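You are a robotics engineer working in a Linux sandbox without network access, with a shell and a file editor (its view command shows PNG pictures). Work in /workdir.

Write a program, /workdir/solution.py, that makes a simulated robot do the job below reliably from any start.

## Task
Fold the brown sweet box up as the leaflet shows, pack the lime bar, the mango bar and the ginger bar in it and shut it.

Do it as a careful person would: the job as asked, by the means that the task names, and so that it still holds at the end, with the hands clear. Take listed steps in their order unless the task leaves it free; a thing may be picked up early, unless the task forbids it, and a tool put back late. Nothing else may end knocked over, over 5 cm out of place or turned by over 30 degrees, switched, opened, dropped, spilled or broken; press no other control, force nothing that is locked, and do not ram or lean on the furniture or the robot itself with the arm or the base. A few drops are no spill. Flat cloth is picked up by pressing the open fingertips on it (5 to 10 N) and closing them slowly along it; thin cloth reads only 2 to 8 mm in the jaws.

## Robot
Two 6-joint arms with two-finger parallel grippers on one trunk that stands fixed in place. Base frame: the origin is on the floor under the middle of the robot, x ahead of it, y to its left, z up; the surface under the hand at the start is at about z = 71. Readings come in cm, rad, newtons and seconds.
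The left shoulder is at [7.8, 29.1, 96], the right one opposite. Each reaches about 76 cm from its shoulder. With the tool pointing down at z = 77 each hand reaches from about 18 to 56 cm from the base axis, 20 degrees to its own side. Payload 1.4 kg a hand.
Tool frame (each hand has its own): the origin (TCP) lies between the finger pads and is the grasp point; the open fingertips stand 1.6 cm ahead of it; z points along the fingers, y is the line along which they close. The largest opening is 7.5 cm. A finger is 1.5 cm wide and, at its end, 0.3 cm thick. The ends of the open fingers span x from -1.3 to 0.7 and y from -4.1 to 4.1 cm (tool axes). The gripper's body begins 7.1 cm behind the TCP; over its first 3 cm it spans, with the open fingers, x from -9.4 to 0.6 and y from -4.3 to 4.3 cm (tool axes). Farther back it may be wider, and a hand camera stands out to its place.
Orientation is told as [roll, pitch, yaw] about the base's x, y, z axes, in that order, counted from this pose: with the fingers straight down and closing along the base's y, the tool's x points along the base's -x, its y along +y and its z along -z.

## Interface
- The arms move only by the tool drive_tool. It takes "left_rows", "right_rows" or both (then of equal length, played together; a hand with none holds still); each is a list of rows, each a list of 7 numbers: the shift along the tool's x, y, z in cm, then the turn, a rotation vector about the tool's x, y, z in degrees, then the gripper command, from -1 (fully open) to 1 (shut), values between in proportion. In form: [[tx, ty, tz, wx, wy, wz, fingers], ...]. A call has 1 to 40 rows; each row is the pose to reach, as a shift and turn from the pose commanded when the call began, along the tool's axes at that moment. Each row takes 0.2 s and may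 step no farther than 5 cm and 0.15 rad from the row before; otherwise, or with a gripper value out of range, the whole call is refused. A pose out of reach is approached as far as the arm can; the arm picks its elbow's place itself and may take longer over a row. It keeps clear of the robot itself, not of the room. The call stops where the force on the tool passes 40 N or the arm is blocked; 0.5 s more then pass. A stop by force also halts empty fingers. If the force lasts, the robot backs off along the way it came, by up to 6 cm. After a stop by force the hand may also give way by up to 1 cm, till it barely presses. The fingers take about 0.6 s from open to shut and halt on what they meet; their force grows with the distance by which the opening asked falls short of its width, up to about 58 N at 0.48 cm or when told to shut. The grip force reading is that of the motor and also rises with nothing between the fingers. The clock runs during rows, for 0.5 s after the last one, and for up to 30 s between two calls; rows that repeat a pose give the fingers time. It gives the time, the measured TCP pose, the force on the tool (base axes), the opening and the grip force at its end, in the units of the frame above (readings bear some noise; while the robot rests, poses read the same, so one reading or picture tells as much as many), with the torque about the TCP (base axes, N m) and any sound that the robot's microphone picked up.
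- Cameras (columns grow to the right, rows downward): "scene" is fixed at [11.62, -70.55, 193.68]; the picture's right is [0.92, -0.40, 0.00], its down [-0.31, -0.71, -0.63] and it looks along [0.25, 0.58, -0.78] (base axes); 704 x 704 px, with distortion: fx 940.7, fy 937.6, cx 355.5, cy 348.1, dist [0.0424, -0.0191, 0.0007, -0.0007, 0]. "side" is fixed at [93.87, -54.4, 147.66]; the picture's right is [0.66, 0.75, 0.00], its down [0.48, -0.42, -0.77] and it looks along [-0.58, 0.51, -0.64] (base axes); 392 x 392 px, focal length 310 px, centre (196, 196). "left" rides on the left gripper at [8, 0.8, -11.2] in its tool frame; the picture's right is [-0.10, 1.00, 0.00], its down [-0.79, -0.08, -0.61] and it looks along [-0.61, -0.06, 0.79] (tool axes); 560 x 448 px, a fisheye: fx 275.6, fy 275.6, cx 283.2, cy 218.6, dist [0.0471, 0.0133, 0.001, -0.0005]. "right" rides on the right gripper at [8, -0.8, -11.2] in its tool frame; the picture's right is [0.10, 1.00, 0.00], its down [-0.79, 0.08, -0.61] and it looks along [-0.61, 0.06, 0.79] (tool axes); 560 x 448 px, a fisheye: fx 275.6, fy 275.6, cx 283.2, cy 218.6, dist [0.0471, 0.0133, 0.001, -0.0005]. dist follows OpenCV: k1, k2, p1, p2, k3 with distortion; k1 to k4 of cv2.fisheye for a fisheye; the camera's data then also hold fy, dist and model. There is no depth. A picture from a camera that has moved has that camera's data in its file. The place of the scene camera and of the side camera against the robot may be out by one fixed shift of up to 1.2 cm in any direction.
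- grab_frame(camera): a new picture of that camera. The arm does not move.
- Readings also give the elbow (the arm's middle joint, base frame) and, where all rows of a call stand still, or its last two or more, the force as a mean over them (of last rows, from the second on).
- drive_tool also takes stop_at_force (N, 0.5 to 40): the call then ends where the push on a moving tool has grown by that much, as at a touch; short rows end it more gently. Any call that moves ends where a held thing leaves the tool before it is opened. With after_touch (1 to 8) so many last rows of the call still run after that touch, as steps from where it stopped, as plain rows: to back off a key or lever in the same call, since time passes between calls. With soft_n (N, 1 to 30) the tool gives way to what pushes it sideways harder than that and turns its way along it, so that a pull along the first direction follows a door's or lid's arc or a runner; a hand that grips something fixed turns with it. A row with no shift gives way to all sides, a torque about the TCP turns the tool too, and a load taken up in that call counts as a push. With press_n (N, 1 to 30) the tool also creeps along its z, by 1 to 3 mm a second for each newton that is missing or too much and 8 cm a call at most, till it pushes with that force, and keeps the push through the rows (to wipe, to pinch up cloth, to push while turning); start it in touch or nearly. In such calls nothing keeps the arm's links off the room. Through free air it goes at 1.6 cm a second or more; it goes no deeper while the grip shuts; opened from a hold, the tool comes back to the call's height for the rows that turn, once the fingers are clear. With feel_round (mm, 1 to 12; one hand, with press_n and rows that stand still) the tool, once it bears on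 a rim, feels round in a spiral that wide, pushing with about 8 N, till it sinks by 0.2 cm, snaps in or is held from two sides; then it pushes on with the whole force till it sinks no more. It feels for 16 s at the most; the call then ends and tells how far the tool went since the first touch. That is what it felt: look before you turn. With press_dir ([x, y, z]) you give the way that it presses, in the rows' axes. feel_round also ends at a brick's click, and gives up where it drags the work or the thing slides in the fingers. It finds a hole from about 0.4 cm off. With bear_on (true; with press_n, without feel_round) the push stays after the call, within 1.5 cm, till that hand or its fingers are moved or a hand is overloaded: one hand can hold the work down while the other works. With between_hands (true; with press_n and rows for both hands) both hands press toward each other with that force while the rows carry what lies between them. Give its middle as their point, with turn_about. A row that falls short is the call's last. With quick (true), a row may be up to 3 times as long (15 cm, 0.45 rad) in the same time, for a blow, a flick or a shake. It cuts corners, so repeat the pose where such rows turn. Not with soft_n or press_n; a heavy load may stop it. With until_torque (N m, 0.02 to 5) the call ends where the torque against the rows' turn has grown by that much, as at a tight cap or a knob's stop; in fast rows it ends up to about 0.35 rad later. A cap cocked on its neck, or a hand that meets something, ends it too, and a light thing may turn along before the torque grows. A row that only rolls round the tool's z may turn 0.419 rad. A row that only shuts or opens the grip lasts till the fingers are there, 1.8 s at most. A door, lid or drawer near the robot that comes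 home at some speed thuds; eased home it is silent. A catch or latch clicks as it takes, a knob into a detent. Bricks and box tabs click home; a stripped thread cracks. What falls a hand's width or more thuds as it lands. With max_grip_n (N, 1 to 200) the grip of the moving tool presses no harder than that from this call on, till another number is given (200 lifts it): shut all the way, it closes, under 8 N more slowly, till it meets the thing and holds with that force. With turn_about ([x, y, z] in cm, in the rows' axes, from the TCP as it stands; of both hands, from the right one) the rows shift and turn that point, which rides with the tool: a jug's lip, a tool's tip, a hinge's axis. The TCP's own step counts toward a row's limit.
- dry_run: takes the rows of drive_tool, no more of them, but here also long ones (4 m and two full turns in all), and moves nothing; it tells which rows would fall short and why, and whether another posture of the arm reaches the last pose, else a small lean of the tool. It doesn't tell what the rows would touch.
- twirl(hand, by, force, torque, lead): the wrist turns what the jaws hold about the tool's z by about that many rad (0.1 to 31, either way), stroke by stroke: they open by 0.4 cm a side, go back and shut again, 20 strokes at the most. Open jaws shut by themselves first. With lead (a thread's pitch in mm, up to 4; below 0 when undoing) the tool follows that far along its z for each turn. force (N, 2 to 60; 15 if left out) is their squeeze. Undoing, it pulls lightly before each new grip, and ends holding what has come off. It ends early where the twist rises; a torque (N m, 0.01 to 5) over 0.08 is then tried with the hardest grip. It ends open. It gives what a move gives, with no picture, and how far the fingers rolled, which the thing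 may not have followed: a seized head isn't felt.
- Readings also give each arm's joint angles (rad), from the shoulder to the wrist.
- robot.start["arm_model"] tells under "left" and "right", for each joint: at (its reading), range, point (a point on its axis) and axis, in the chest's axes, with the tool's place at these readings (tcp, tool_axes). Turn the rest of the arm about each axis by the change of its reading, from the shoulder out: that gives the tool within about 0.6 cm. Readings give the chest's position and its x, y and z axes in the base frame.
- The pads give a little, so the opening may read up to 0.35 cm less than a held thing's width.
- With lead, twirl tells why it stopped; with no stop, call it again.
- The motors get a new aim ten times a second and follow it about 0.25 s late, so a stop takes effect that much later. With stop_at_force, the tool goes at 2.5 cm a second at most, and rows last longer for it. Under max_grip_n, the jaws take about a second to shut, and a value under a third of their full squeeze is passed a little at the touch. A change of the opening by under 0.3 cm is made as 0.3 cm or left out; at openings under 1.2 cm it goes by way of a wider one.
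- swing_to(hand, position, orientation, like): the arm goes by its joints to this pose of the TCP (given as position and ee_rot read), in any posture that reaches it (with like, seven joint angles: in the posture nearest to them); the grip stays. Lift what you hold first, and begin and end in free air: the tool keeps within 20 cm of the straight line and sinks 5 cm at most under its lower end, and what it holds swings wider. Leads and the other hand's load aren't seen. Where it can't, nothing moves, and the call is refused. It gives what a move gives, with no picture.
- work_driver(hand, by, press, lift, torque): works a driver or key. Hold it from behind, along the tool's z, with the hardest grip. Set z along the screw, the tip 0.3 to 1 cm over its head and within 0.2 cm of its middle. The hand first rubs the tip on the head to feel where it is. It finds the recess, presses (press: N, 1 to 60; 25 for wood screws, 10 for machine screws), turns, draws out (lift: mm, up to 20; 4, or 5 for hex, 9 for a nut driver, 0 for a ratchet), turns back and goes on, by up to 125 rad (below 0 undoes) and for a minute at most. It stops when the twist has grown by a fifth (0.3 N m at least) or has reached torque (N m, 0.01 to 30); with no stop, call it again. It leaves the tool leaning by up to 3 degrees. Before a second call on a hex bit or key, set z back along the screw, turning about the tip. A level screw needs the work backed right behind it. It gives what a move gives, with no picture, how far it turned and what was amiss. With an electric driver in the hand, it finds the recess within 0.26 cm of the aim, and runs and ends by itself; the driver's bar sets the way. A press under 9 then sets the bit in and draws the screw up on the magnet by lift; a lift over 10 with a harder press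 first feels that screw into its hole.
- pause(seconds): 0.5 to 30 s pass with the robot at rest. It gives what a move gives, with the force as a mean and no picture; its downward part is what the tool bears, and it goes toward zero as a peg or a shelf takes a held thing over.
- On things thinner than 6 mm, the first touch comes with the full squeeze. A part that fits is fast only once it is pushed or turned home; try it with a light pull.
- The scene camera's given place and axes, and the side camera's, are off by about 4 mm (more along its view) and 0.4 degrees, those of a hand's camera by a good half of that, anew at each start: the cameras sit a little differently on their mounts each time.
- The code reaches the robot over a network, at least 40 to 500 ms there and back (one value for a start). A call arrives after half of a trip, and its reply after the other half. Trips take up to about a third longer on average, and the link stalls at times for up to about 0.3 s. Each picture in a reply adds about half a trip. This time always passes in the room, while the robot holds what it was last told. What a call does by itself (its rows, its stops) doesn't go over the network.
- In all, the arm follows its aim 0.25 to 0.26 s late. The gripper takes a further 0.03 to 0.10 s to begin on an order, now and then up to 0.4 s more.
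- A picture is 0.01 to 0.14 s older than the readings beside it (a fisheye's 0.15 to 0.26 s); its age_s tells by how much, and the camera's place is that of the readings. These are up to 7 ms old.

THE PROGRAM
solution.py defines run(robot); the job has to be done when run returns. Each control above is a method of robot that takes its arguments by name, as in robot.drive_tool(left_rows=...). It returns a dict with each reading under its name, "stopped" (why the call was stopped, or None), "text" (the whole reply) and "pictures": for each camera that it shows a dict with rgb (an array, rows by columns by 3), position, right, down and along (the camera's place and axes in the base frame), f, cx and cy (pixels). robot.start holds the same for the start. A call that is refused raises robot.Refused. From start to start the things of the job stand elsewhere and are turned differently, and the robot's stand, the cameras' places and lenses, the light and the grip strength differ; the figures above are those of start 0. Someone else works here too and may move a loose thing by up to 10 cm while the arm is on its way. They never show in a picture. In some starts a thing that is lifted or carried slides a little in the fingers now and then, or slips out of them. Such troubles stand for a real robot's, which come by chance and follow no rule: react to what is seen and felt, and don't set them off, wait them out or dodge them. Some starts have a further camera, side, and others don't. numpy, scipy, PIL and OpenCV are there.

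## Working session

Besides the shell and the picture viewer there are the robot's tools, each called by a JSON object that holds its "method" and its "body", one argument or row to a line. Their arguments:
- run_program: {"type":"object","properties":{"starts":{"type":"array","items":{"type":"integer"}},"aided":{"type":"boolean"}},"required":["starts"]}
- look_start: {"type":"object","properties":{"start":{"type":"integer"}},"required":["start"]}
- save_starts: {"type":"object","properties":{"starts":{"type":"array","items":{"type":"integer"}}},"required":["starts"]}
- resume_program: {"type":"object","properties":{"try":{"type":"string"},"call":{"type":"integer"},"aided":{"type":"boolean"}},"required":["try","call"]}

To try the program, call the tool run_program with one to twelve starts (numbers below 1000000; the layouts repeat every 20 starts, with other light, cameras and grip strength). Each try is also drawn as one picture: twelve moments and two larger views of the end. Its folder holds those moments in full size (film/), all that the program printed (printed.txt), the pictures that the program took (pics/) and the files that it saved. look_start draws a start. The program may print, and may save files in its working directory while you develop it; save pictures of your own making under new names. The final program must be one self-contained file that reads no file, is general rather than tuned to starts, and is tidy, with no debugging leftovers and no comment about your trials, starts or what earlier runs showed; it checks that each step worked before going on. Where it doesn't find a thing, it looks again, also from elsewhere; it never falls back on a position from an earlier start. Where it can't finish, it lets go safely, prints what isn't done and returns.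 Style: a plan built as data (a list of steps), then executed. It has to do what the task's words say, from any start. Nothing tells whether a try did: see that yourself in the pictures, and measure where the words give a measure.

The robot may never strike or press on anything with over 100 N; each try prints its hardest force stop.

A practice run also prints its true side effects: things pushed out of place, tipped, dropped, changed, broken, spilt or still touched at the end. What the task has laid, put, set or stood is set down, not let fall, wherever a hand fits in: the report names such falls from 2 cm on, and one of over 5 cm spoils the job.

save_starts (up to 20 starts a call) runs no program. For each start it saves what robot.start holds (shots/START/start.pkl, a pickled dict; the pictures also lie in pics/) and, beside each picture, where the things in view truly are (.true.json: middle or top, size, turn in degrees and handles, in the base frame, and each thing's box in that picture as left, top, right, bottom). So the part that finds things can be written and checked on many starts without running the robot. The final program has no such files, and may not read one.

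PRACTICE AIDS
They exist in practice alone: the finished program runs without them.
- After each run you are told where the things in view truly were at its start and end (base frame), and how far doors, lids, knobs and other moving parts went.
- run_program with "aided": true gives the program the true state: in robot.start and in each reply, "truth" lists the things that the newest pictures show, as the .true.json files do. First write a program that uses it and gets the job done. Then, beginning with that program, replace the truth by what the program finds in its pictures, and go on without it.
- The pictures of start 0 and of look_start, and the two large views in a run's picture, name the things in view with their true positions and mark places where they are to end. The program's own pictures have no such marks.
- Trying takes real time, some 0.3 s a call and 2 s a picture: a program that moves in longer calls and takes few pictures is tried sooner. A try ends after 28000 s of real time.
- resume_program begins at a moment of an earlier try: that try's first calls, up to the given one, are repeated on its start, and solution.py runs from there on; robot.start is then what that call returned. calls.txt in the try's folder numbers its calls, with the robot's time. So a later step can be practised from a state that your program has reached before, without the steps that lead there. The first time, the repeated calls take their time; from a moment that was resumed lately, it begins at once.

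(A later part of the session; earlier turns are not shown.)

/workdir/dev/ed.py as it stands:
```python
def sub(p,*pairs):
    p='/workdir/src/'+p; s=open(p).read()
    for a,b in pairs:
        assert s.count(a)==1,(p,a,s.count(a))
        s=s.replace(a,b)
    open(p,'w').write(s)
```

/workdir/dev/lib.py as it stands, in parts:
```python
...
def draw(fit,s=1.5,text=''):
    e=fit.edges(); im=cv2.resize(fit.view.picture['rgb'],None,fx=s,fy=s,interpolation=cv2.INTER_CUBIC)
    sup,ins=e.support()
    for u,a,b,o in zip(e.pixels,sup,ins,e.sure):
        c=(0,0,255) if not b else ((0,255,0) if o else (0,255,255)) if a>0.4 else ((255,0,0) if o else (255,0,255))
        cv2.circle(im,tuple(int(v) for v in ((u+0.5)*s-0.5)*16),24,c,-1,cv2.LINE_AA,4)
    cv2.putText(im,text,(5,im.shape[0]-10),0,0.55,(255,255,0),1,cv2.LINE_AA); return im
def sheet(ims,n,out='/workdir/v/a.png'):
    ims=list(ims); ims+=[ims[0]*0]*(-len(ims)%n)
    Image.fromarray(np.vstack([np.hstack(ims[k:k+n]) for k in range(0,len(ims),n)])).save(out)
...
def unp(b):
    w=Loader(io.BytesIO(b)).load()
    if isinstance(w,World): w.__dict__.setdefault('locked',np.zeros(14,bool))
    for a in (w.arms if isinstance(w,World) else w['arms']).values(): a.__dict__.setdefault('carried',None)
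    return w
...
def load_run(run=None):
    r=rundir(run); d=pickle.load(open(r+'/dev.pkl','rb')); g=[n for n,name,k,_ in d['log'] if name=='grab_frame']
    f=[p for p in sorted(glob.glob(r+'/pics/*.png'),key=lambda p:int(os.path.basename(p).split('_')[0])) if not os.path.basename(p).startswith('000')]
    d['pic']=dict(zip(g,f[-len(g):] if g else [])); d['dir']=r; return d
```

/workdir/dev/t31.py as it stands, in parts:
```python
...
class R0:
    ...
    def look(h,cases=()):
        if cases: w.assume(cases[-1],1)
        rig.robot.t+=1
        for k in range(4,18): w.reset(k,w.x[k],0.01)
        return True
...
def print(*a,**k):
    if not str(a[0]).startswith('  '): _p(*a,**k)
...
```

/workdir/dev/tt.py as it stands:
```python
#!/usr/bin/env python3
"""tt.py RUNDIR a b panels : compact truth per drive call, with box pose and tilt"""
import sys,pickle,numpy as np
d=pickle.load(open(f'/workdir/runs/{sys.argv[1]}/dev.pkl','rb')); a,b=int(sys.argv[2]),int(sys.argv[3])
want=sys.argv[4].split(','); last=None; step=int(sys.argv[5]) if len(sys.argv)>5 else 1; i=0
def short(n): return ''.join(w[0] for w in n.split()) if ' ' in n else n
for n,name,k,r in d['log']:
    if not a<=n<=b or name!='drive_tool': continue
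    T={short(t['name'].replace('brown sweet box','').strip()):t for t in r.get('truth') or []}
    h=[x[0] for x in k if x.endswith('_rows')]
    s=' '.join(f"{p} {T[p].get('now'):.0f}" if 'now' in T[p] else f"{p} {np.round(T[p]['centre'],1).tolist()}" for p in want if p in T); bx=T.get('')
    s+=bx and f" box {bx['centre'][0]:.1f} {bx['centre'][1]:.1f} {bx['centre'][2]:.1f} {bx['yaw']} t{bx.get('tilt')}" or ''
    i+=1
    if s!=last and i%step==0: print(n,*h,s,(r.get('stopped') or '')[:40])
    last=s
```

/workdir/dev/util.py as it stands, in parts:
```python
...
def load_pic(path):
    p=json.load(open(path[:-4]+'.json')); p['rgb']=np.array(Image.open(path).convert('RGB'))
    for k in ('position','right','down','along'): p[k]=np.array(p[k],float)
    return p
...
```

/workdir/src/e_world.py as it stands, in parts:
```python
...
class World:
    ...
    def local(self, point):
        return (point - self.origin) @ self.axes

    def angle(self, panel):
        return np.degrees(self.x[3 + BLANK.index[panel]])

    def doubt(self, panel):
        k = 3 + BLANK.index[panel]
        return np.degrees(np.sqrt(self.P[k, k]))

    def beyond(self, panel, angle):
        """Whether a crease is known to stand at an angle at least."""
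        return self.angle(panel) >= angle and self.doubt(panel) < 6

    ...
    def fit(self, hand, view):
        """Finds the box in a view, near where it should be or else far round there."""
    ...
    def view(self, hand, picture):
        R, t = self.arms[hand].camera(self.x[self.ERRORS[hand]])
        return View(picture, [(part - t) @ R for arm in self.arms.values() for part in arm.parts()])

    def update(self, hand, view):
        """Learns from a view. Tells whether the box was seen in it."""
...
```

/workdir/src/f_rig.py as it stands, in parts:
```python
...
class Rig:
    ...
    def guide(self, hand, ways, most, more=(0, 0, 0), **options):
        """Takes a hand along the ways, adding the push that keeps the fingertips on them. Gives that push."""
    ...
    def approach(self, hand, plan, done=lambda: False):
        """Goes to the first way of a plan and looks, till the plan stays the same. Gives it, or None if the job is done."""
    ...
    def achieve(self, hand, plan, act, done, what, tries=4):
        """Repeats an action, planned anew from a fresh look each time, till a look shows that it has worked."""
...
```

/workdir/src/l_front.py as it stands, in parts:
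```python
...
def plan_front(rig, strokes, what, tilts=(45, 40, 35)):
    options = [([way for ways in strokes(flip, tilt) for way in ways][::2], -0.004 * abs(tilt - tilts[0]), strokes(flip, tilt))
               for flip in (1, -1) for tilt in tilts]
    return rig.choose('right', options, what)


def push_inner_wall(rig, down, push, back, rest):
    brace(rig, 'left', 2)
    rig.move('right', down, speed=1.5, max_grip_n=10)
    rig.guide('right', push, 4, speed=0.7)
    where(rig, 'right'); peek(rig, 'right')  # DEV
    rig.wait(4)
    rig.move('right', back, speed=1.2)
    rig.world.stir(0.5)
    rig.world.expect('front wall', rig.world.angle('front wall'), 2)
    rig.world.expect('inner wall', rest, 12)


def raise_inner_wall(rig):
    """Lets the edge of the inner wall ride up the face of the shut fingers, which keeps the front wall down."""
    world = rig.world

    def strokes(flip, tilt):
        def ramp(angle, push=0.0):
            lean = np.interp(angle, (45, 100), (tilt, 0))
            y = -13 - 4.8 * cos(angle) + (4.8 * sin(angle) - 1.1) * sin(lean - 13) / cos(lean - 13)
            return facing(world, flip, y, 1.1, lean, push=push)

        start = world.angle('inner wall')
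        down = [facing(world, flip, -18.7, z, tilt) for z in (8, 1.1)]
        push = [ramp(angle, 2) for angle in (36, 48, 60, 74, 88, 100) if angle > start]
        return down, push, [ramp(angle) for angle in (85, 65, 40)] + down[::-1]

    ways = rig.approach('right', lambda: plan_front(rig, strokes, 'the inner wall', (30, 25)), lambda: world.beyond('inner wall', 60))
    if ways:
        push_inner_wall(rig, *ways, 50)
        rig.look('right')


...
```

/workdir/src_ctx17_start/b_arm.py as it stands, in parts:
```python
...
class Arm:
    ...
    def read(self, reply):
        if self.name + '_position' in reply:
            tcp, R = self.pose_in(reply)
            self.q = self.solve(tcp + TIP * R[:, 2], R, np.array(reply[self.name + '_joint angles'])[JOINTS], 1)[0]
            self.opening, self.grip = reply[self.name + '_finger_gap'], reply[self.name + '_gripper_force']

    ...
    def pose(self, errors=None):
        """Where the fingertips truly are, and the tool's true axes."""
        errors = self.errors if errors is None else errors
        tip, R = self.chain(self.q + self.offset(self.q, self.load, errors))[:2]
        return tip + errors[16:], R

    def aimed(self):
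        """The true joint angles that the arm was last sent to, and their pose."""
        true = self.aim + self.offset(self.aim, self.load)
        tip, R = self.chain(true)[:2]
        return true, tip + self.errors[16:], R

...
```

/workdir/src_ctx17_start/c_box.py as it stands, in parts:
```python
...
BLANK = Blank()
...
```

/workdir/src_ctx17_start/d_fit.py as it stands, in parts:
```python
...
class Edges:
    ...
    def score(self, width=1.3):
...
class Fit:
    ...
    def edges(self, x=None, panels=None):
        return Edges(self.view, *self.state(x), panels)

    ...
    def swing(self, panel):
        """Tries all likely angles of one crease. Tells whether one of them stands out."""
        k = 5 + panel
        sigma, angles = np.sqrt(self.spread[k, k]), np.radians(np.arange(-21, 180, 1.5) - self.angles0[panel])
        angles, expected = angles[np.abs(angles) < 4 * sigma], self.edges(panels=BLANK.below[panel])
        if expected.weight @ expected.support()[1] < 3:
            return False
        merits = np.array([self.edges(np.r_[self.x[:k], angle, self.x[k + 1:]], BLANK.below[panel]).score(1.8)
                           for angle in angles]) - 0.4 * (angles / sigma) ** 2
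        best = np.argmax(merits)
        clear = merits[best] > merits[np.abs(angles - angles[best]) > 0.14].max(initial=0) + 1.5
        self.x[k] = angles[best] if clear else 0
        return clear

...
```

```bash
cd /workdir; python3 - <<'EOF'
import sys; sys.path.insert(0,'dev')
from ed import sub
sub('l_front.py',("lean = np.interp(angle, (45, 100), (tilt, 0))","lean = np.interp(angle, (36, 52, 96), (tilt, 28, 6))"),
("for angle in (36, 48, 60, 74, 88, 100) if angle > start]","for angle in (34, 42, 52, 62, 74, 86, 96) if angle > min(start, 45)]"),
('''    ways = rig.approach('right', lambda: plan_front(rig, strokes, 'the inner wall', (30, 25)), lambda: world.beyond('inner wall', 60))
    if ways:
        push_inner_wall(rig, *ways, 50)
        rig.look('right')
''','''    rig.achieve('right', lambda: plan_front(rig, strokes, 'the inner wall'), lambda *ways: push_inner_wall(rig, *ways, 50),
                lambda: world.beyond('inner wall', 41), 'the inner wall does not come up', 3)
'''),("    rig.guide('right', push, 4, speed=0.7)\n","    rig.guide('right', push, 5, speed=0.7)\n"))
EOF
sed -n '/^== lbe/,$p' runs/074_start18/out.txt | cut -c1-200 | head -50; sed -n '/^== lfe/,/^== rfe/p' runs/074_start5/out.txt | cut -c1-200
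```

```text
== lbe @310 t=598.2
  #313 r 0.87/164 box 39.4 17.3 -11 err(-0.0 -0.3 -0.5 -0 t0) lfe -9~5/-23 lbe -2/-24
    hold r tip [ 0.72 -3.79  0.61] z [ 0.25  0.55 -0.8 ] dq [-0.1 -0.1  0.3 -1.2 -0.6 -0.3] gap 0.0
  #318 l 0.77/127 box 39.4 17.4 -11 err(-0.2 -0.5 -0.5 -1 t0) lfe -9~5/-23 lbe -2/-24
    #320 true {'lbe': 146.6, 'lfe': -23.4}
  #324 l 0.87/156 box 39.4 17.5 -11 err(-0.2 -0.3 -0.5 -1 t0) ls 87/88 lfe -9~5/-23 lbe 87/85
== rbe @325 t=634.2
  #328 l 0.84/82 box 39.5 17.5 -11 err(-0.1 -0.3 -0.5 -1 t0) lfe -9~5/-23
    #330 true {'rbe': 11.2, 'rs': 102.0, 'lfe': -23.4}
  #334 l 0.81/135 box 39.3 17.5 -9 err(0.0 -0.3 -0.5 -0 t0) lfe -9~5/-23 rbe 86~20/5
  #337 l 0.83/138 box 39.3 17.4 -10 err(-0.0 -0.4 -0.5 -1 t0) lfe -9~5/-23 rbe 86~20/5
    #339 true {'rbe': 5.3, 'lfe': -23.4}
  #343 l 0.82/135 box 39.3 17.5 -9 err(-0.0 -0.3 -0.5 -0 t0) lfe -9~5/-23 rbe 90~20/5
  #346 l 0.82/138 box 39.2 17.4 -10 err(-0.1 -0.4 -0.5 -1 t0) lfe -9~5/-23 rbe 90~20/5
    #348 true {'rbe': 5.3, 'lfe': -23.4}
  #352 l 0.82/135 box 39.3 17.5 -9 err(-0.0 -0.3 -0.5 -0 t0) lfe -9~5/-23 rbe 94~20/5
  #355 l 0.83/139 box 39.3 17.4 -10 err(-0.0 -0.4 -0.5 -1 t0) lfe -9~5/-23 rbe 94~20/5
    #357 true {'rbe': 5.3, 'lfe': -23.4}
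  #361 l 0.82/137 box 39.2 17.4 -10 err(-0.1 -0.4 -0.5 -1 t0) lfe -9~5/-23 rbe 98~20/5
fold the right back ear in: the right back ear does not stay folded
  #368 l 0.90/179 box 39.2 17.4 -10 err(-0.1 -0.4 -0.6 -1 t0) lfe -9~6/-23 rbe 98~20/5
  #372 r 0.81/150 box 39.3 17.6 -10 err(0.0 -0.2 -0.5 -1 t0) lfe -9~6/-23 rbe 98~20/5
    hold r tip [ 0.49 -3.91  0.61] z [ 0.24  0.55 -0.8 ] dq [-0.1 -0.3  0.4 -0.7 -0.8 -0.4] gap 0.0
  #378 l 0.82/141 box 39.3 17.6 -9 err(-0.2 -0.4 -0.4 -0 t0) lfe -9~6/-23 rbe 98~20/5
    #380 true {'rbe': 5.3, 'lfe': -23.4}
  #384 l 0.82/134 box 39.4 17.7 -9 err(-0.1 -0.3 -0.4 -0 t0) lfe -9~6/-23 rbe 86~20/5
  #387 l 0.83/140 box 39.4 17.6 -9 err(-0.1 -0.4 -0.4 -0 t0) lfe -9~6/-23 rbe 86~20/5
    #389 true {'rbe': 5.3, 'lfe': -23.4}
  #393 l 0.81/134 box 39.4 17.7 -9 err(-0.1 -0.3 -0.4 -0 t0) lfe -9~6/-23 rbe 90~20/5
  #396 l 0.82/140 box 39.4 17.6 -9 err(-0.1 -0.4 -0.4 -0 t0) lfe -9~6/-23 rbe 90~20/5
    #398 true {'rbe': 5.3, 'lfe': -23.4}
  #402 l 0.81/134 box 39.4 17.7 -9 err(-0.1 -0.2 -0.4 -0 t0) lfe -9~6/-23 rbe 94~20/5
  #405 l 0.83/139 box 39.4 17.6 -9 err(-0.1 -0.3 -0.4 -0 t0) lfe -9~6/-23 rbe 94~20/5
    #407 true {'rbe': 5.3, 'lfe': -23.4}
  #411 l 0.82/137 box 39.4 17.7 -9 err(-0.1 -0.2 -0.4 -0 t0) lfe -9~6/-23 rbe 98~20/5
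fold the right back ear in: the right back ear does not stay folded
  #418 l 0.88/181 box 39.5 17.7 -9 err(-0.0 -0.2 -0.5 -0 t0) lfe -9~7/-23 rbe 98~20/5
  #422 r 0.81/152 box 39.5 17.8 -9 err(-0.0 -0.1 -0.5 -0 t0) lfe -9~7/-23 rs 84/80 rbe 98~20/5
    hold r tip [ 0.59 -3.95  0.57] z [ 0.24  0.54 -0.8 ] dq [-0.1 -0.2  0.1 -0.3 -0.7 -0.4] gap 0.0
  #428 l 0.82/138 box 39.5 17.8 -9 err(-0.0 -0.3 -0.4 -0 t0) lfe -9~7/-23 rbe 98~20/5
    #430 true {'rbe': 5.3, 'lfe': -23.4}
  #434 l 0.82/134 box 39.6 17.9 -9 err(0.1 -0.2 -0.4 0 t0) lfe -9~7/-23 rbe 86~20/5
  #437 l 0.83/137 box 39.5 17.8 -9 err(0.0 -0.3 -0.4 -0 t0) lfe -9~7/-23 rbe 86~20/5
    #439 true {'rbe': 5.3, 'lfe': -23.4}
  #443 l 0.82/135 box 39.5 17.8 -9 err(0.0 -0.3 -0.4 0 t0) lfe -9~7/-23 rbe 90~20/5
  #446 l 0.82/141 box 39.5 17.8 -9 err(0.0 -0.3 -0.4 -0 t0) lfe -9~7/-23 rbe 90~20/5
    #448 true {'rbe': 5.3, 'lfe': -23.4}
  #452 l 0.81/136 box 39.5 17.8 -9 err(0.0 -0.3 -0.4 0 t0) lfe -9~7/-23 rbe 94~20/5
  #455 l 0.84/138 box 39.5 17.8 -9 err(0.0 -0.3 -0.4 0 t0) lfe -9~7/-23 rbe 94~20/5
    #457 true {'rbe': 5.3, 'lfe': -23.4}
== lfe @397 t=761.8
  #405 l 0.72/171 box 41.3 18.2 -9 err(-0.0 -0.2 -0.3 -0 t0) lfe -7/-19
    hold l tip [0.41 1.81 0.38] z [ 0.   -0.54 -0.84] dq [ 0.3  0.1 -0.  -0.5  0.6  0.2] gap 0.0
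  #410 r 0.85/98 box 41.4 18.2 -9 err(0.1 -0.2 -0.3 -0 t0) lfe -7/-19
    #414 true {}
  #418 r 0.80/114 box 42.5 18.8 -5 err(-0.0 -0.2 -0.2 0 t0) lfe 94/-7
== rfe @419 t=818.2
```

```bash
cd /workdir; python3 dev/tt.py 074_start18 300 335 rs,rbe,rfe; python3 dev/tt.py 074_start5 400 418 ls,lfe,iw,fw; python3 - <<'EOF'
exec(open('/workdir/dev/mock.py').read())
import pickle
for run,a,b in (('074_start18',325,333),('074_start5',408,417)):
    d=load_run(run)
    W=[(n,unp(w)) for n,h,w,t in d['looks'] if a<=n<=b+2]
    w=W[-1][1]
    print(run,[ (n,{p:round(x.angle(p)) for p in ('right back ear','right side','left front ear','left side','inner wall')}) for n,x in W])
    for m in d['moves']:
        if a<=m['n']<=b:
            arm=w.arms[m['hand']]; arm.q=m['q']; arm.load=m['load']; tip,R=arm.pose(); arm.aim=m['aim']
            print(m['n'],m['hand'],W[0][1].local(tip).round(1),'aim',W[0][1].local(arm.aimed()[1]).round(1),'z',(R[:,2]@w.axes).round(2),'x',(R[:,0]@w.axes).round(2),m['ok'])
EOF
cat dev/pics.py | head -20; cat dev/ov.py
```

```text
300 l rs 80 rbe -1 rfe -1 box 39.4 17.6 73.2 -11.0 t0 
305 l rs 80 rbe -1 box 39.4 17.6 73.2 -11.0 t0 
306 r rs 80 rfe -1 box 39.4 17.6 73.2 -11.0 t0 
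311 r rs 80 rbe -1 rfe -1 box 39.4 17.6 73.2 -11.0 t0 
315 r rs 80 rbe -1 rfe -1 box 39.6 17.9 73.1 -10.0 t0 
320 l rs 80 rbe -1 rfe -1 box 39.6 17.8 73.1 -10.0 t0 
322 l rs 80 rfe -1 box 39.6 17.8 73.1 -10.0 t0 
326 l rs 80 rbe -1 rfe -1 box 39.6 17.8 73.1 -10.0 t0 
330 l rs 102 rbe 11 rfe -1 box 39.5 17.8 73.2 -10.0 t0 
332 l rs 80 rbe 5 rfe -1 box 39.3 17.8 73.1 -9.0 t0 
400 r ls 87 lfe -19 iw 33 fw 1 box 41.3 18.4 73.2 -9.0 t0 
401 r ls 87 lfe -19 box 41.3 18.4 73.2 -9.0 t0 
403 l ls 87 lfe -19 iw 33 fw 1 box 41.3 18.4 73.2 -9.0 t0 
407 l ls 87 lfe -19 iw 33 fw 1 box 41.3 18.4 73.1 -9.0 t0 
412 r ls 92 lfe 1 iw 33 fw 0 box 41.7 18.6 73.1 -7.0 t0 
414 r ls 92 lfe 1 iw 33 fw 0 box 41.9 18.8 73.1 -8.0 t0 
416 r ls 89 lfe -7 iw 32 fw 0 box 42.5 19.0 73.1 -5.0 t0 
074_start18 [(328, {'right back ear': -1, 'right side': 83, 'left front ear': -9, 'left side': 87, 'inner wall': 26}), (334, {'right back ear': 86, 'right side': 80, 'left front ear': -9, 'left side': 88, 'inner wall': 26})]
326 left [13.7  7.8  7.9] aim [13.6  7.9  7.8] z [ 0. -0. -1.] x [ 0.28 -0.96  0.01] True
329 left [13.7  7.5  1.6] aim [13.8  7.8  1.8] z [-0. -0. -1.] x [ 0.28 -0.96  0.  ] True
330 left [8.5 5.  3. ] aim [5.8 4.  1.9] z [ 0.09  0.03 -1.  ] x [ 0.3  -0.95 -0.  ] True
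332 left [6.  9.5 7.9] aim [5.9 9.8 7.7] z [ 0.01 -0.01 -1.  ] x [ 0.28 -0.96  0.01] True
074_start5 [(410, {'right back ear': 94, 'right side': 79, 'left front ear': -7, 'left side': 89, 'inner wall': 32}), (418, {'right back ear': 94, 'right side': 79, 'left front ear': 86, 'left side': 88, 'inner wall': 32})]
408 right [-14.3  -7.7   8. ] aim [-14.1  -8.1   7.8] z [ 0.06  0.2  -0.98] x [-0.8   0.6   0.07] True
411 right [-14.6  -8.2   1.7] aim [-14.1  -8.2   1.7] z [ 0.06  0.2  -0.98] x [-0.8   0.6   0.07] True
412 right [ -9.3 -11.5   2.2] aim [-5.  -3.4  1.4] z [-0.1  -0.1  -0.99] x [-0.81  0.59  0.02] True
413 right [ -9.4 -11.5   2.2] aim [-5.  -3.4  1.4] z [-0.1  -0.11 -0.99] x [-0.81  0.59  0.01] True
414 right [ -9.6 -10.9   2.2] aim [-5.  -3.4  1.4] z [-0.09 -0.09 -0.99] x [-0.81  0.59  0.02] True
416 right [-4.6 -9.3  7.5] aim [-4.2 -9.4  7. ] z [ 0.06  0.2  -0.98] x [-0.8   0.59  0.07] True
"""pics.py RUN n,n,n [crop x0,y0,x1,y1] [cols] [scale] [fit]"""
exec(open('/workdir/dev/lib.py').read())
d=load_run(sys.argv[1] if sys.argv[1]!='-' else None); o=dict(a.split('=') for a in sys.argv[3:]); ims=[]; s=float(o.get('s',1)); c=[int(v) for v in o.get('c','0,0,560,448').split(',')]
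for n in map(int,sys.argv[2].split(',')):
    p=load_pic(d['pic'][n]); L=[l for l in d['looks'] if l[0]==n]
    if L and o.get('fit'):
        w=unp(L[0][2]); v=w.view(L[0][1],p); f,_=w.fit(L[0][1],v); im=draw(f,s); im[cv2.resize(v.free,im.shape[1::-1])<0.5,2]=110; print(n,round(f.share,2),round(f.seen),f.state()[2].round())
    else: im=cv2.resize(p['rgb'],None,fx=s,fy=s,interpolation=cv2.INTER_CUBIC)
    if p['rgb'].shape[0]!=448: im=cv2.resize(im,(int(560*s),int(448*s)))
    im=im[int(c[1]*s):int(c[3]*s),int(c[0]*s):int(c[2]*s)].copy(); cv2.putText(im,str(n),(4,18),0,0.6,(255,255,0),2); ims.append(im)
sheet(ims,int(o.get('n',min(3,len(ims)))))
"""ov.py RUN n,n,.. overlay of the local fit"""
exec(open('/workdir/dev/lib.py').read())
d=load_run(sys.argv[1]); ims=[]
for n in map(int,sys.argv[2].split(',')):
    _,h,blob,T=[l for l in d['looks'] if l[0]==n][0]; w=unp(blob); v=w.view(h,load_pic(d['pic'][n]))
    seen,H,noise=w.linear(h,w.x); f=Fit(v,*seen,H@w.P@H.T+4*noise).solve()
    ims.append(draw(f,1.5,f'{n} {f.share:.2f} {f.seen:.0f}'))
    print(n,{k:(round(a),{t['name'].replace('brown sweet box','').strip():t.get('now') for t in T}.get(k)) for k,a in zip(BLANK.names,f.state()[2])})
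sheet(ims,2)
```

```bash
cd /workdir; for s in 1 5 7 8 10 12 13 14 15 16 17; do echo "--- $s"; sed -n '/^== lbe/,/^== up/p' runs/074_start$s/out.txt | grep -v "hold\|head pan" | sed -E 's/ box [^e]*err\([^)]*\)//; s/ @.*//; s/[0-9]\.[0-9]+\/[0-9]+//' | tr -d "'" | tr '\n' ' ' | sed 's/  */ /g; s/== /\n/g' | cut -c1-420; echo; done
```

```text
--- 1

lbe #666 r lfe -9/-14 #671 l lfe -11/-14 #673 true {lbe: 145.5} #677 l ls 84/85 lfe -11/-14 lbe 85/84 
rbe #681 l lfe -11/-14 #683 true {rbe: 148.7} #687 l lfe -11/-14 rbe 87/86 
lfe #695 l #700 r #703 true {lfe: 106.6, ls: 92.0} #707 r ls 91/89 lfe 86~20/62 #710 r lfe 61/62 #713 r #715 true {lfe: 149.6, ls: 84.1} #719 r ls 86/84 lfe 87/87 
rfe #723 r #725 true {rfe: 144.7, rs: 73.8} #729 r rs 73/74 rfe 83/84 
up 

--- 5

lbe #364 r lfe -10/-19 #366 STOP row 17 (right hand): the arm was blocked (hand on something outside) #371 l lfe -10/-19 #373 true {lbe: 146.2, lfe: -19.0} #377 l lfe -10/-19 lbe 86/85 
rbe #381 l lfe -10/-19 #383 true {rbe: 16.1, rs: 97.1, lfe: -19.0} #387 l lfe -10/-19 rbe 13/13 #390 l lfe -10/-19 #392 true {rbe: 158.8, lfe: -19.0} #396 l lfe -10/-19 rbe 93/92 
lfe #405 l lfe -7/-19 #410 r lfe -7/-19 #414 true {} #418 r lfe 94/-7 
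rfe #422 r lfe 94/-7 #424 true {rfe: 149.7, lfe: -6.9} #428 r lfe 92/-7 rs 74/76 rfe 86/87 
up 

--- 7

lbe #356 r #361 l #363 true {lbe: 145.3, ls: 85.2} #367 l ls 84/84 lbe 86~20/84 #370 l 
rbe #375 l #377 true {rbe: 142.3, rs: 77.8} #381 l rs 79/77 rbe 82/82 
lfe #390 l #395 r #397 true {lfe: 144.5} #401 r lfe 83/84 
rfe #406 r #408 true {rfe: 147.5} #412 r rs 75/76 rfe 84/86 
up 

--- 8

lbe #375 r #380 l #382 true {lbe: 145.0} #386 l ls 86/87 lbe 86/84 
rbe #390 l #392 true {rbe: 150.6} #396 l rbe 89/88 
lfe #404 l #409 r #410 right hand out of reach, approached as far as the arm can=row 3 (row 3: the arm would meet the robots body; short by 0.5 cm and 0.0 rad) #411 right hand out of reach, approached as far as the arm can=row 2 (row 2: the arm would meet the robots body; short by 1.1 cm and 0.0 rad) #411 true {} #415 r lfe 86~20/34 #419 r lfe 33/34 #422 r #424 true {lfe: 151.1} #428 r lfe 88/88 
rfe #432 r #434 true {rfe: 148.8, rs: 74.2} #438 r rs 73/74 rfe 86/87 
up 

--- 10

lbe #355 l #358 l #362 r #364 STOP row 17 (right hand): the arm was blocked (hand on something outside) #369 l #371 true {lbe: 140.1, ls: 86.7} #375 l ls 86/86 lbe 82/81 
rbe #379 l #381 true {rbe: 151.3} #385 l rbe 89/88 
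lfe #396 l #401 r #403 true {lfe: 148.3} #407 r ls 84/84 lfe 85/86 
rfe #411 r #413 true {rfe: 145.8, rs: 76.4} #417 r rs 74/76 rfe 83/84 
up 

--- 12

lbe #323 r #328 l #330 true {lbe: 146.5} #334 l ls 87/87 lbe 87/85 
rbe #338 l #340 true {rbe: 15.3, rs: 97.5} #344 l rbe 7/7 #348 l #350 true {rbe: 153.5} #354 l rbe 90/90 
lfe #362 l #367 r #372 true {lfe: 66.0} #376 r lfe 36/38 #379 r #381 true {lfe: 151.9, ls: 85.1} #385 r lfe 88/88 
rfe #389 r #391 true {rfe: 146.2, rs: 75.6} #395 r rs 74/76 rfe 84/85 
up 

--- 13

lbe #396 r lfe -2/-27 lbe -9~5/-27 #398 STOP row 17 (right hand): the arm was blocked (hand on something outside) #399 STOP row 14 (right hand): the arm was blocked (hand on something outside) #404 l lfe -2/-27 lbe -9~5/-27 #407 true {lbe: 163.8, ls: 83.9, lfe: -26.5} #411 l ls 84/84 lfe -2/-26 lbe 97/96 
rbe #415 l lfe -2/-26 #417 true {rbe: 149.0, lfe: -26.5} #421 l lfe -2/-26 rbe 86/87 
lfe #430 l lfe -2/-26 #435 r lfe -2/-26 #437 true {lfe: 151.1} #441 r lfe 89/88 
rfe #445 r #447 true {rfe: 148.9, rs: 71.4} #451 r rs 70/71 rfe 85/87 
up 

--- 14

lbe #396 r #401 l #403 true {lbe: 149.1} #407 l ls 84/85 lbe 87/87 
rbe #411 l #413 true {rbe: 13.0, rs: 102.0} #417 l rbe 86~20/6 #420 l rbe 6/6 #423 l #425 true {rbe: 152.9} #429 l rbe 90/90 
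lfe #437 l #442 r #444 true {lfe: 141.9} #448 r ls 83/83 lfe 81/83 
rfe #452 r #454 true {rfe: 143.3, rs: 75.3} #458 r rs 75/75 rfe 82/83 
up 

--- 15

lbe #368 r lfe -11/-15 #373 l #375 true {lbe: 144.1, ls: 86.2} #379 l ls 85/86 lbe 84/83 
rbe #383 l #385 true {rbe: 145.5} #389 l rbe 86/84 
lfe #397 l #402 r #404 true {lfe: 143.0} #408 r lfe 86~20/83 #411 r lfe 83/83 
rfe #416 r #418 true {rfe: 150.4, rs: 75.6} #422 r rs 74/76 rfe 86/87 
up 

--- 16

lbe #329 l #337 l #341 r #346 l #349 true {lbe: 145.8} #353 l ls 81/82 lbe 86/85 
rbe #357 l #359 true {rbe: 148.8} #363 l rbe 87/86 
lfe #372 l #377 r #380 true {lfe: 145.0} #384 r lfe 85/85 
rfe #388 r #390 true {rfe: 151.2, rs: 73.3} #394 r rs 73/73 rfe 86/88 
up 

--- 17

lbe #385 r #387 STOP row 17 (right hand): the arm was blocked (hand on something outside) #388 STOP row 14 (right hand): the arm was blocked (hand on something outside) #393 l #396 true {lbe: 146.2} #400 l lbe 86/85 
rbe #404 l #406 true {rbe: 17.3, rs: 97.1} #410 l rbe 15/15 #413 l #415 true {rbe: 154.5} #419 l rbe 91/90 
lfe #428 l #433 r #435 true {lfe: 147.5} #439 r lfe 86~20/86 #442 r 
rfe #446 r #448 true {rfe: 149.1} #452 r rs 74/76 rfe 86/87 
up 
```

```bash
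cd /workdir; cat dev/lib.py; cat dev/bench3.py
```

```text
import sys,glob,json,pickle,time,os
sys.path.insert(0,'/workdir/dev')
from util import *
for f in sorted(glob.glob('/workdir/src/*.py')): exec(compile(open(f).read(),f,'exec'))
np.set_printoptions(precision=2,suppress=True,linewidth=170)
def draw(fit,s=1.5,text=''):
    e=fit.edges(); im=cv2.resize(fit.view.picture['rgb'],None,fx=s,fy=s,interpolation=cv2.INTER_CUBIC)
    sup,ins=e.support()
    for u,a,b,o in zip(e.pixels,sup,ins,e.sure):
        c=(0,0,255) if not b else ((0,255,0) if o else (0,255,255)) if a>0.4 else ((255,0,0) if o else (255,0,255))
        cv2.circle(im,tuple(int(v) for v in ((u+0.5)*s-0.5)*16),24,c,-1,cv2.LINE_AA,4)
    cv2.putText(im,text,(5,im.shape[0]-10),0,0.55,(255,255,0),1,cv2.LINE_AA); return im
def sheet(ims,n,out='/workdir/v/a.png'):
    ims=list(ims); ims+=[ims[0]*0]*(-len(ims)%n)
    Image.fromarray(np.vstack([np.hstack(ims[k:k+n]) for k in range(0,len(ims),n)])).save(out)
def camR(p):
    u,_,v=np.linalg.svd(np.column_stack([p['right'],p['down'],p['along']])); return u@v
def loose_prior(Rb,tb,sp=1.2,sr=0.06):
    # camera error about a point 14 cm ahead of it
    c=Rb.T@(np.array([0,0,14.])-tb); M=np.eye(6); M[:3,3:]=np.array([cross(c,e) for e in np.eye(3)]).T
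    S=np.eye(20)*np.radians(0.3)**2; S[:6,:6]=M@np.diag([sp**2]*3+[sr**2]*3)@M.T; return S
import io,types
class Loader(pickle.Unpickler):
    def find_class(s,m,n): return globals()[n] if m=='boxdev' else super().find_class(m,n)
def unp(b):
    w=Loader(io.BytesIO(b)).load()
    if isinstance(w,World): w.__dict__.setdefault('locked',np.zeros(14,bool))
    for a in (w.arms if isinstance(w,World) else w['arms']).values(): a.__dict__.setdefault('carried',None)
    return w
def rundir(run=None): return f'/workdir/runs/{run}' if run and os.path.isdir(f'/workdir/runs/{run}') else sorted(glob.glob(f'/workdir/runs/{run or ""}*'))[-1]
def load_run(run=None):
    r=rundir(run); d=pickle.load(open(r+'/dev.pkl','rb')); g=[n for n,name,k,_ in d['log'] if name=='grab_frame']
    f=[p for p in sorted(glob.glob(r+'/pics/*.png'),key=lambda p:int(os.path.basename(p).split('_')[0])) if not os.path.basename(p).startswith('000')]
    d['pic']=dict(zip(g,f[-len(g):] if g else [])); d['dir']=r; return d
"""bench3.py [old] RUNS: perturbed-prior recovery"""
exec(open('/workdir/dev/lib.py').read())
args=sys.argv[1:]
if args[0]=='old':
    args=args[1:]; _d=Blank.depth; Blank.depth=lambda *a:_d(*a)[0]; exec(open('dev/d_fit_old.py').read()); exec(open('dev/e_world_old.py').read())
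rng=np.random.default_rng(1)
for run in args:
    d=load_run(run); S=[];D=[];E=[];U=0;t0=time.time(); L=[l for l in d['looks'] if l[0] in d['pic'] and l[3]]
    for n,h,blob,T in L[::max(1,len(L)//24)]:
        w=unp(blob); p=load_pic(d['pic'][n]); v=w.view(h,p); T={t['name'].replace('brown sweet box','').strip():t for t in T}
        for k in BLANK.names[1:]:
            if k in T and abs(T[k]['now']-w.angle(k))>5: w.expect(k,T[k]['now'],2)
        seen,H,noise=w.linear(h,w.x); f=Fit(v,*seen,H@w.P@H.T+4*noise).solve(); S.append(f.share)
        C=[k for k in BLANK.names[1:] if k in T and T[k]['now']>5 and not ('front' in k or 'wall' in k) or k=='inner wall' and k in T and 5<T[k]['now']<90]
        w.stir(0.5,2); w.x[[0,1,3]]+=rng.normal(size=3)*(0.5,0.5,0.035); k=None
        if C: k=C[rng.integers(len(C))]; w.expect(k,T[k]['now']+rng.normal()*8,10)
        seen,H,noise=w.linear(h,w.x); g=Fit(v,*seen,H@w.P@H.T+4*noise).solve()
        b=w.between(f.state(),g.state()); D.append(np.linalg.norm(b[:6]*(1,1,1,8,8,8)))
        if k:
            i=BLANK.index[k]
            if g.left_over()[5+i,5+i]<np.radians(4)**2: E.append(g.state()[2][i]-T[k]['now'])
            else: U+=1
    E=np.array(E+[0]); D=np.array(D)
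    print(f"{run:12} n {len(S)} share {np.percentile(S,[0,20,50])} drift {np.percentile(D,[50,80])} lost {(D>0.6).sum()} | unsettled {U} wrong {(abs(E)>6).sum()} bias {np.median(E):.1f} mad {np.median(abs(E)):.1f} t {time.time()-t0:.0f}")
```

```bash
cd /workdir; python3 - <<'EOF'
import sys; sys.path.insert(0,'dev')
from ed import sub
sub('d_fit.py',('''        sigma, angles = np.sqrt(self.spread[k, k]), np.radians(np.arange(-21, 180, 1.5) - self.angles0[panel])
        angles, expected = angles[np.abs(angles) < 4 * sigma], self.edges(panels=BLANK.below[panel])
''','''        sigma, lowest = np.sqrt(self.spread[k, k]), -45 if 'ear' in BLANK.names[panel] else -21
        angles = np.radians(np.arange(lowest, 180, 1.5) - self.angles0[panel])
        angles, expected = angles[(np.abs(angles) < 4 * sigma) | (sigma > 0.26)], self.edges(panels=BLANK.below[panel])
'''),('''for angle in angles]) - 0.4 * (angles / sigma) ** 2''','''for angle in angles]) - np.minimum(0.4 * (angles / sigma) ** 2, 2.5 if sigma > 0.26 else 9)'''))
EOF
cat > dev/bench4.py <<'EOF'
"""bench4.py word mindoubt RUNS: replay looks with a loose crease"""
exec(open('/workdir/dev/lib.py').read())
word,lim=sys.argv[1],float(sys.argv[2])
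for run in sys.argv[3:]:
    d=load_run(run); out=[]; cnt=0
    for n,h,blob,T in d['looks']:
        w=unp(blob); P=[p for p in BLANK.names[1:] if word in p and w.doubt(p)>lim]
        if not P or n not in d['pic'] or not T: continue
        cnt+=1
        if cnt>9: break
        T={t['name'].replace('brown sweet box','').strip():t.get('now') for t in T}; a0={p:w.angle(p) for p in P}
        ok=w.update(h,w.view(h,load_pic(d['pic'][n])))
        for p in P: out.append(f"{''.join(x[0] for x in p.split())} {w.angle(p):.0f}{'?' if w.doubt(p)>4 else ''}/{T.get(p) or 0:.0f}{'!!' if w.doubt(p)<4 and abs(w.angle(p)-(T.get(p) or 0))>7 else ''}")
    print(run,', '.join(out),flush=True)
EOF
(python3 dev/bench4.py ear 15 074_start{1,5,7,8,10,12} > /tmp/a.txt &  python3 dev/bench4.py ear 15 074_start{13,14,15,16,17,18} > /tmp/b.txt; wait); cat /tmp/a.txt /tmp/b.txt
```

```text
074_start1 lbe 86?/84, rbe 87/86, lfe 180/62!!, lfe 61/62, lfe 87/87, rfe 83/84
074_start5 lbe 86?/85, rbe 13/13, rbe 93/92, lfe 94/-7!!, rfe 86/87
074_start7 lbe 86?/84, lbe 85/84, rbe 82/82, lfe 86?/84, rfe 84/86
074_start8 lbe 86?/84, rbe 89/88, lfe 86?/34, lfe 86?/34, lfe 88/88, rfe 86/87
074_start10 lbe 86?/81, rbe 89/88, lfe 85/86, rfe 83/84
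074_start12 lbe 86?/85, rbe 7/7, rbe 90/90, lfe 36/38, lfe 88/88, rfe 84/85
074_start13 lbe 97/96, rbe 86/87, lfe 86?/88, rfe 85/87
074_start14 lbe 86?/87, rbe 86?/6, rbe 6/6, rbe 90/90, lfe 81/83, rfe 82/83
074_start15 lbe 86?/83, rbe 86?/84, lfe 86?/83, lfe 83/83, rfe 86/87
074_start16 lbe 86?/85, rbe 87/86, lfe 180/85!!, rfe 86/88
074_start17 lbe 86/85, rbe 15/15, rbe 91/90, lfe 86?/86, lfe 86/86, rfe 86/87
074_start18 lbe 86?/85, rbe 5/5, rbe 5/5, rbe 5/5, rbe 5/5, rbe 5/5, rbe 5/5, rbe 5/5, rbe 98?/5
```

```bash
cd /workdir; cat > dev/sw.py <<'EOF'
"""sw.py RUN:n:panel ... merit curves + pictures"""
exec(open('/workdir/dev/lib.py').read())
ims=[]
for a in sys.argv[1:]:
    run,n,p=a.split(':'); n=int(n); d=load_run(run); _,h,blob,T=[l for l in d['looks'] if l[0]==n][0]; w=unp(blob); v=w.view(h,load_pic(d['pic'][n]))
    f,_=w.fit(h,v); i=[k for k,x in enumerate(BLANK.names) if ''.join(y[0] for y in x.split())==p][0]; k=5+i
    A=np.arange(-45,180,1.5); M=np.array([f.edges(np.r_[f.x[:k],np.radians(x-f.angles0[i]),f.x[k+1:]],BLANK.below[i]).score(1.8) for x in A])
    pk=[j for j in np.argsort(-M) if M[j]>=M[max(0,j-4):j+5].max()][:5]
    print(a,'true',[t.get('now') for t in T if t['name'].endswith(BLANK.names[i])],[(A[j],round(M[j],1)) for j in pk])
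    ims.append(draw(f,1.2,a))
sheet(ims,2)
EOF
python3 dev/sw.py 074_start5:418:lfe 074_start1:677:lbe 074_start8:415:lfe 074_start16:384:lfe | sed 's/np.float64//g'
```

```text
074_start5:418:lfe true [-6.8] [((178.5), (6.0)), ((-6.0), (5.7)), ((93.0), (3.0)), ((-43.5), (-3.1)), ((-36.0), (-3.6))]
074_start1:677:lbe true [84.2] [((178.5), (5.3)), ((85.5), (4.1)), ((1.5), (1.6)), ((75.0), (-0.4)), ((48.0), (-2.2))]
074_start8:415:lfe true [34.0] [((33.0), (3.3)), ((178.5), (0.5)), ((90.0), (0.2)), ((-9.0), (-0.4)), ((13.5), (-1.0))]
074_start16:384:lfe true [84.7] [((178.5), (6.0)), ((85.5), (1.9)), ((1.5), (-0.6)), ((13.5), (-1.6)), ((22.5), (-2.1))]
```

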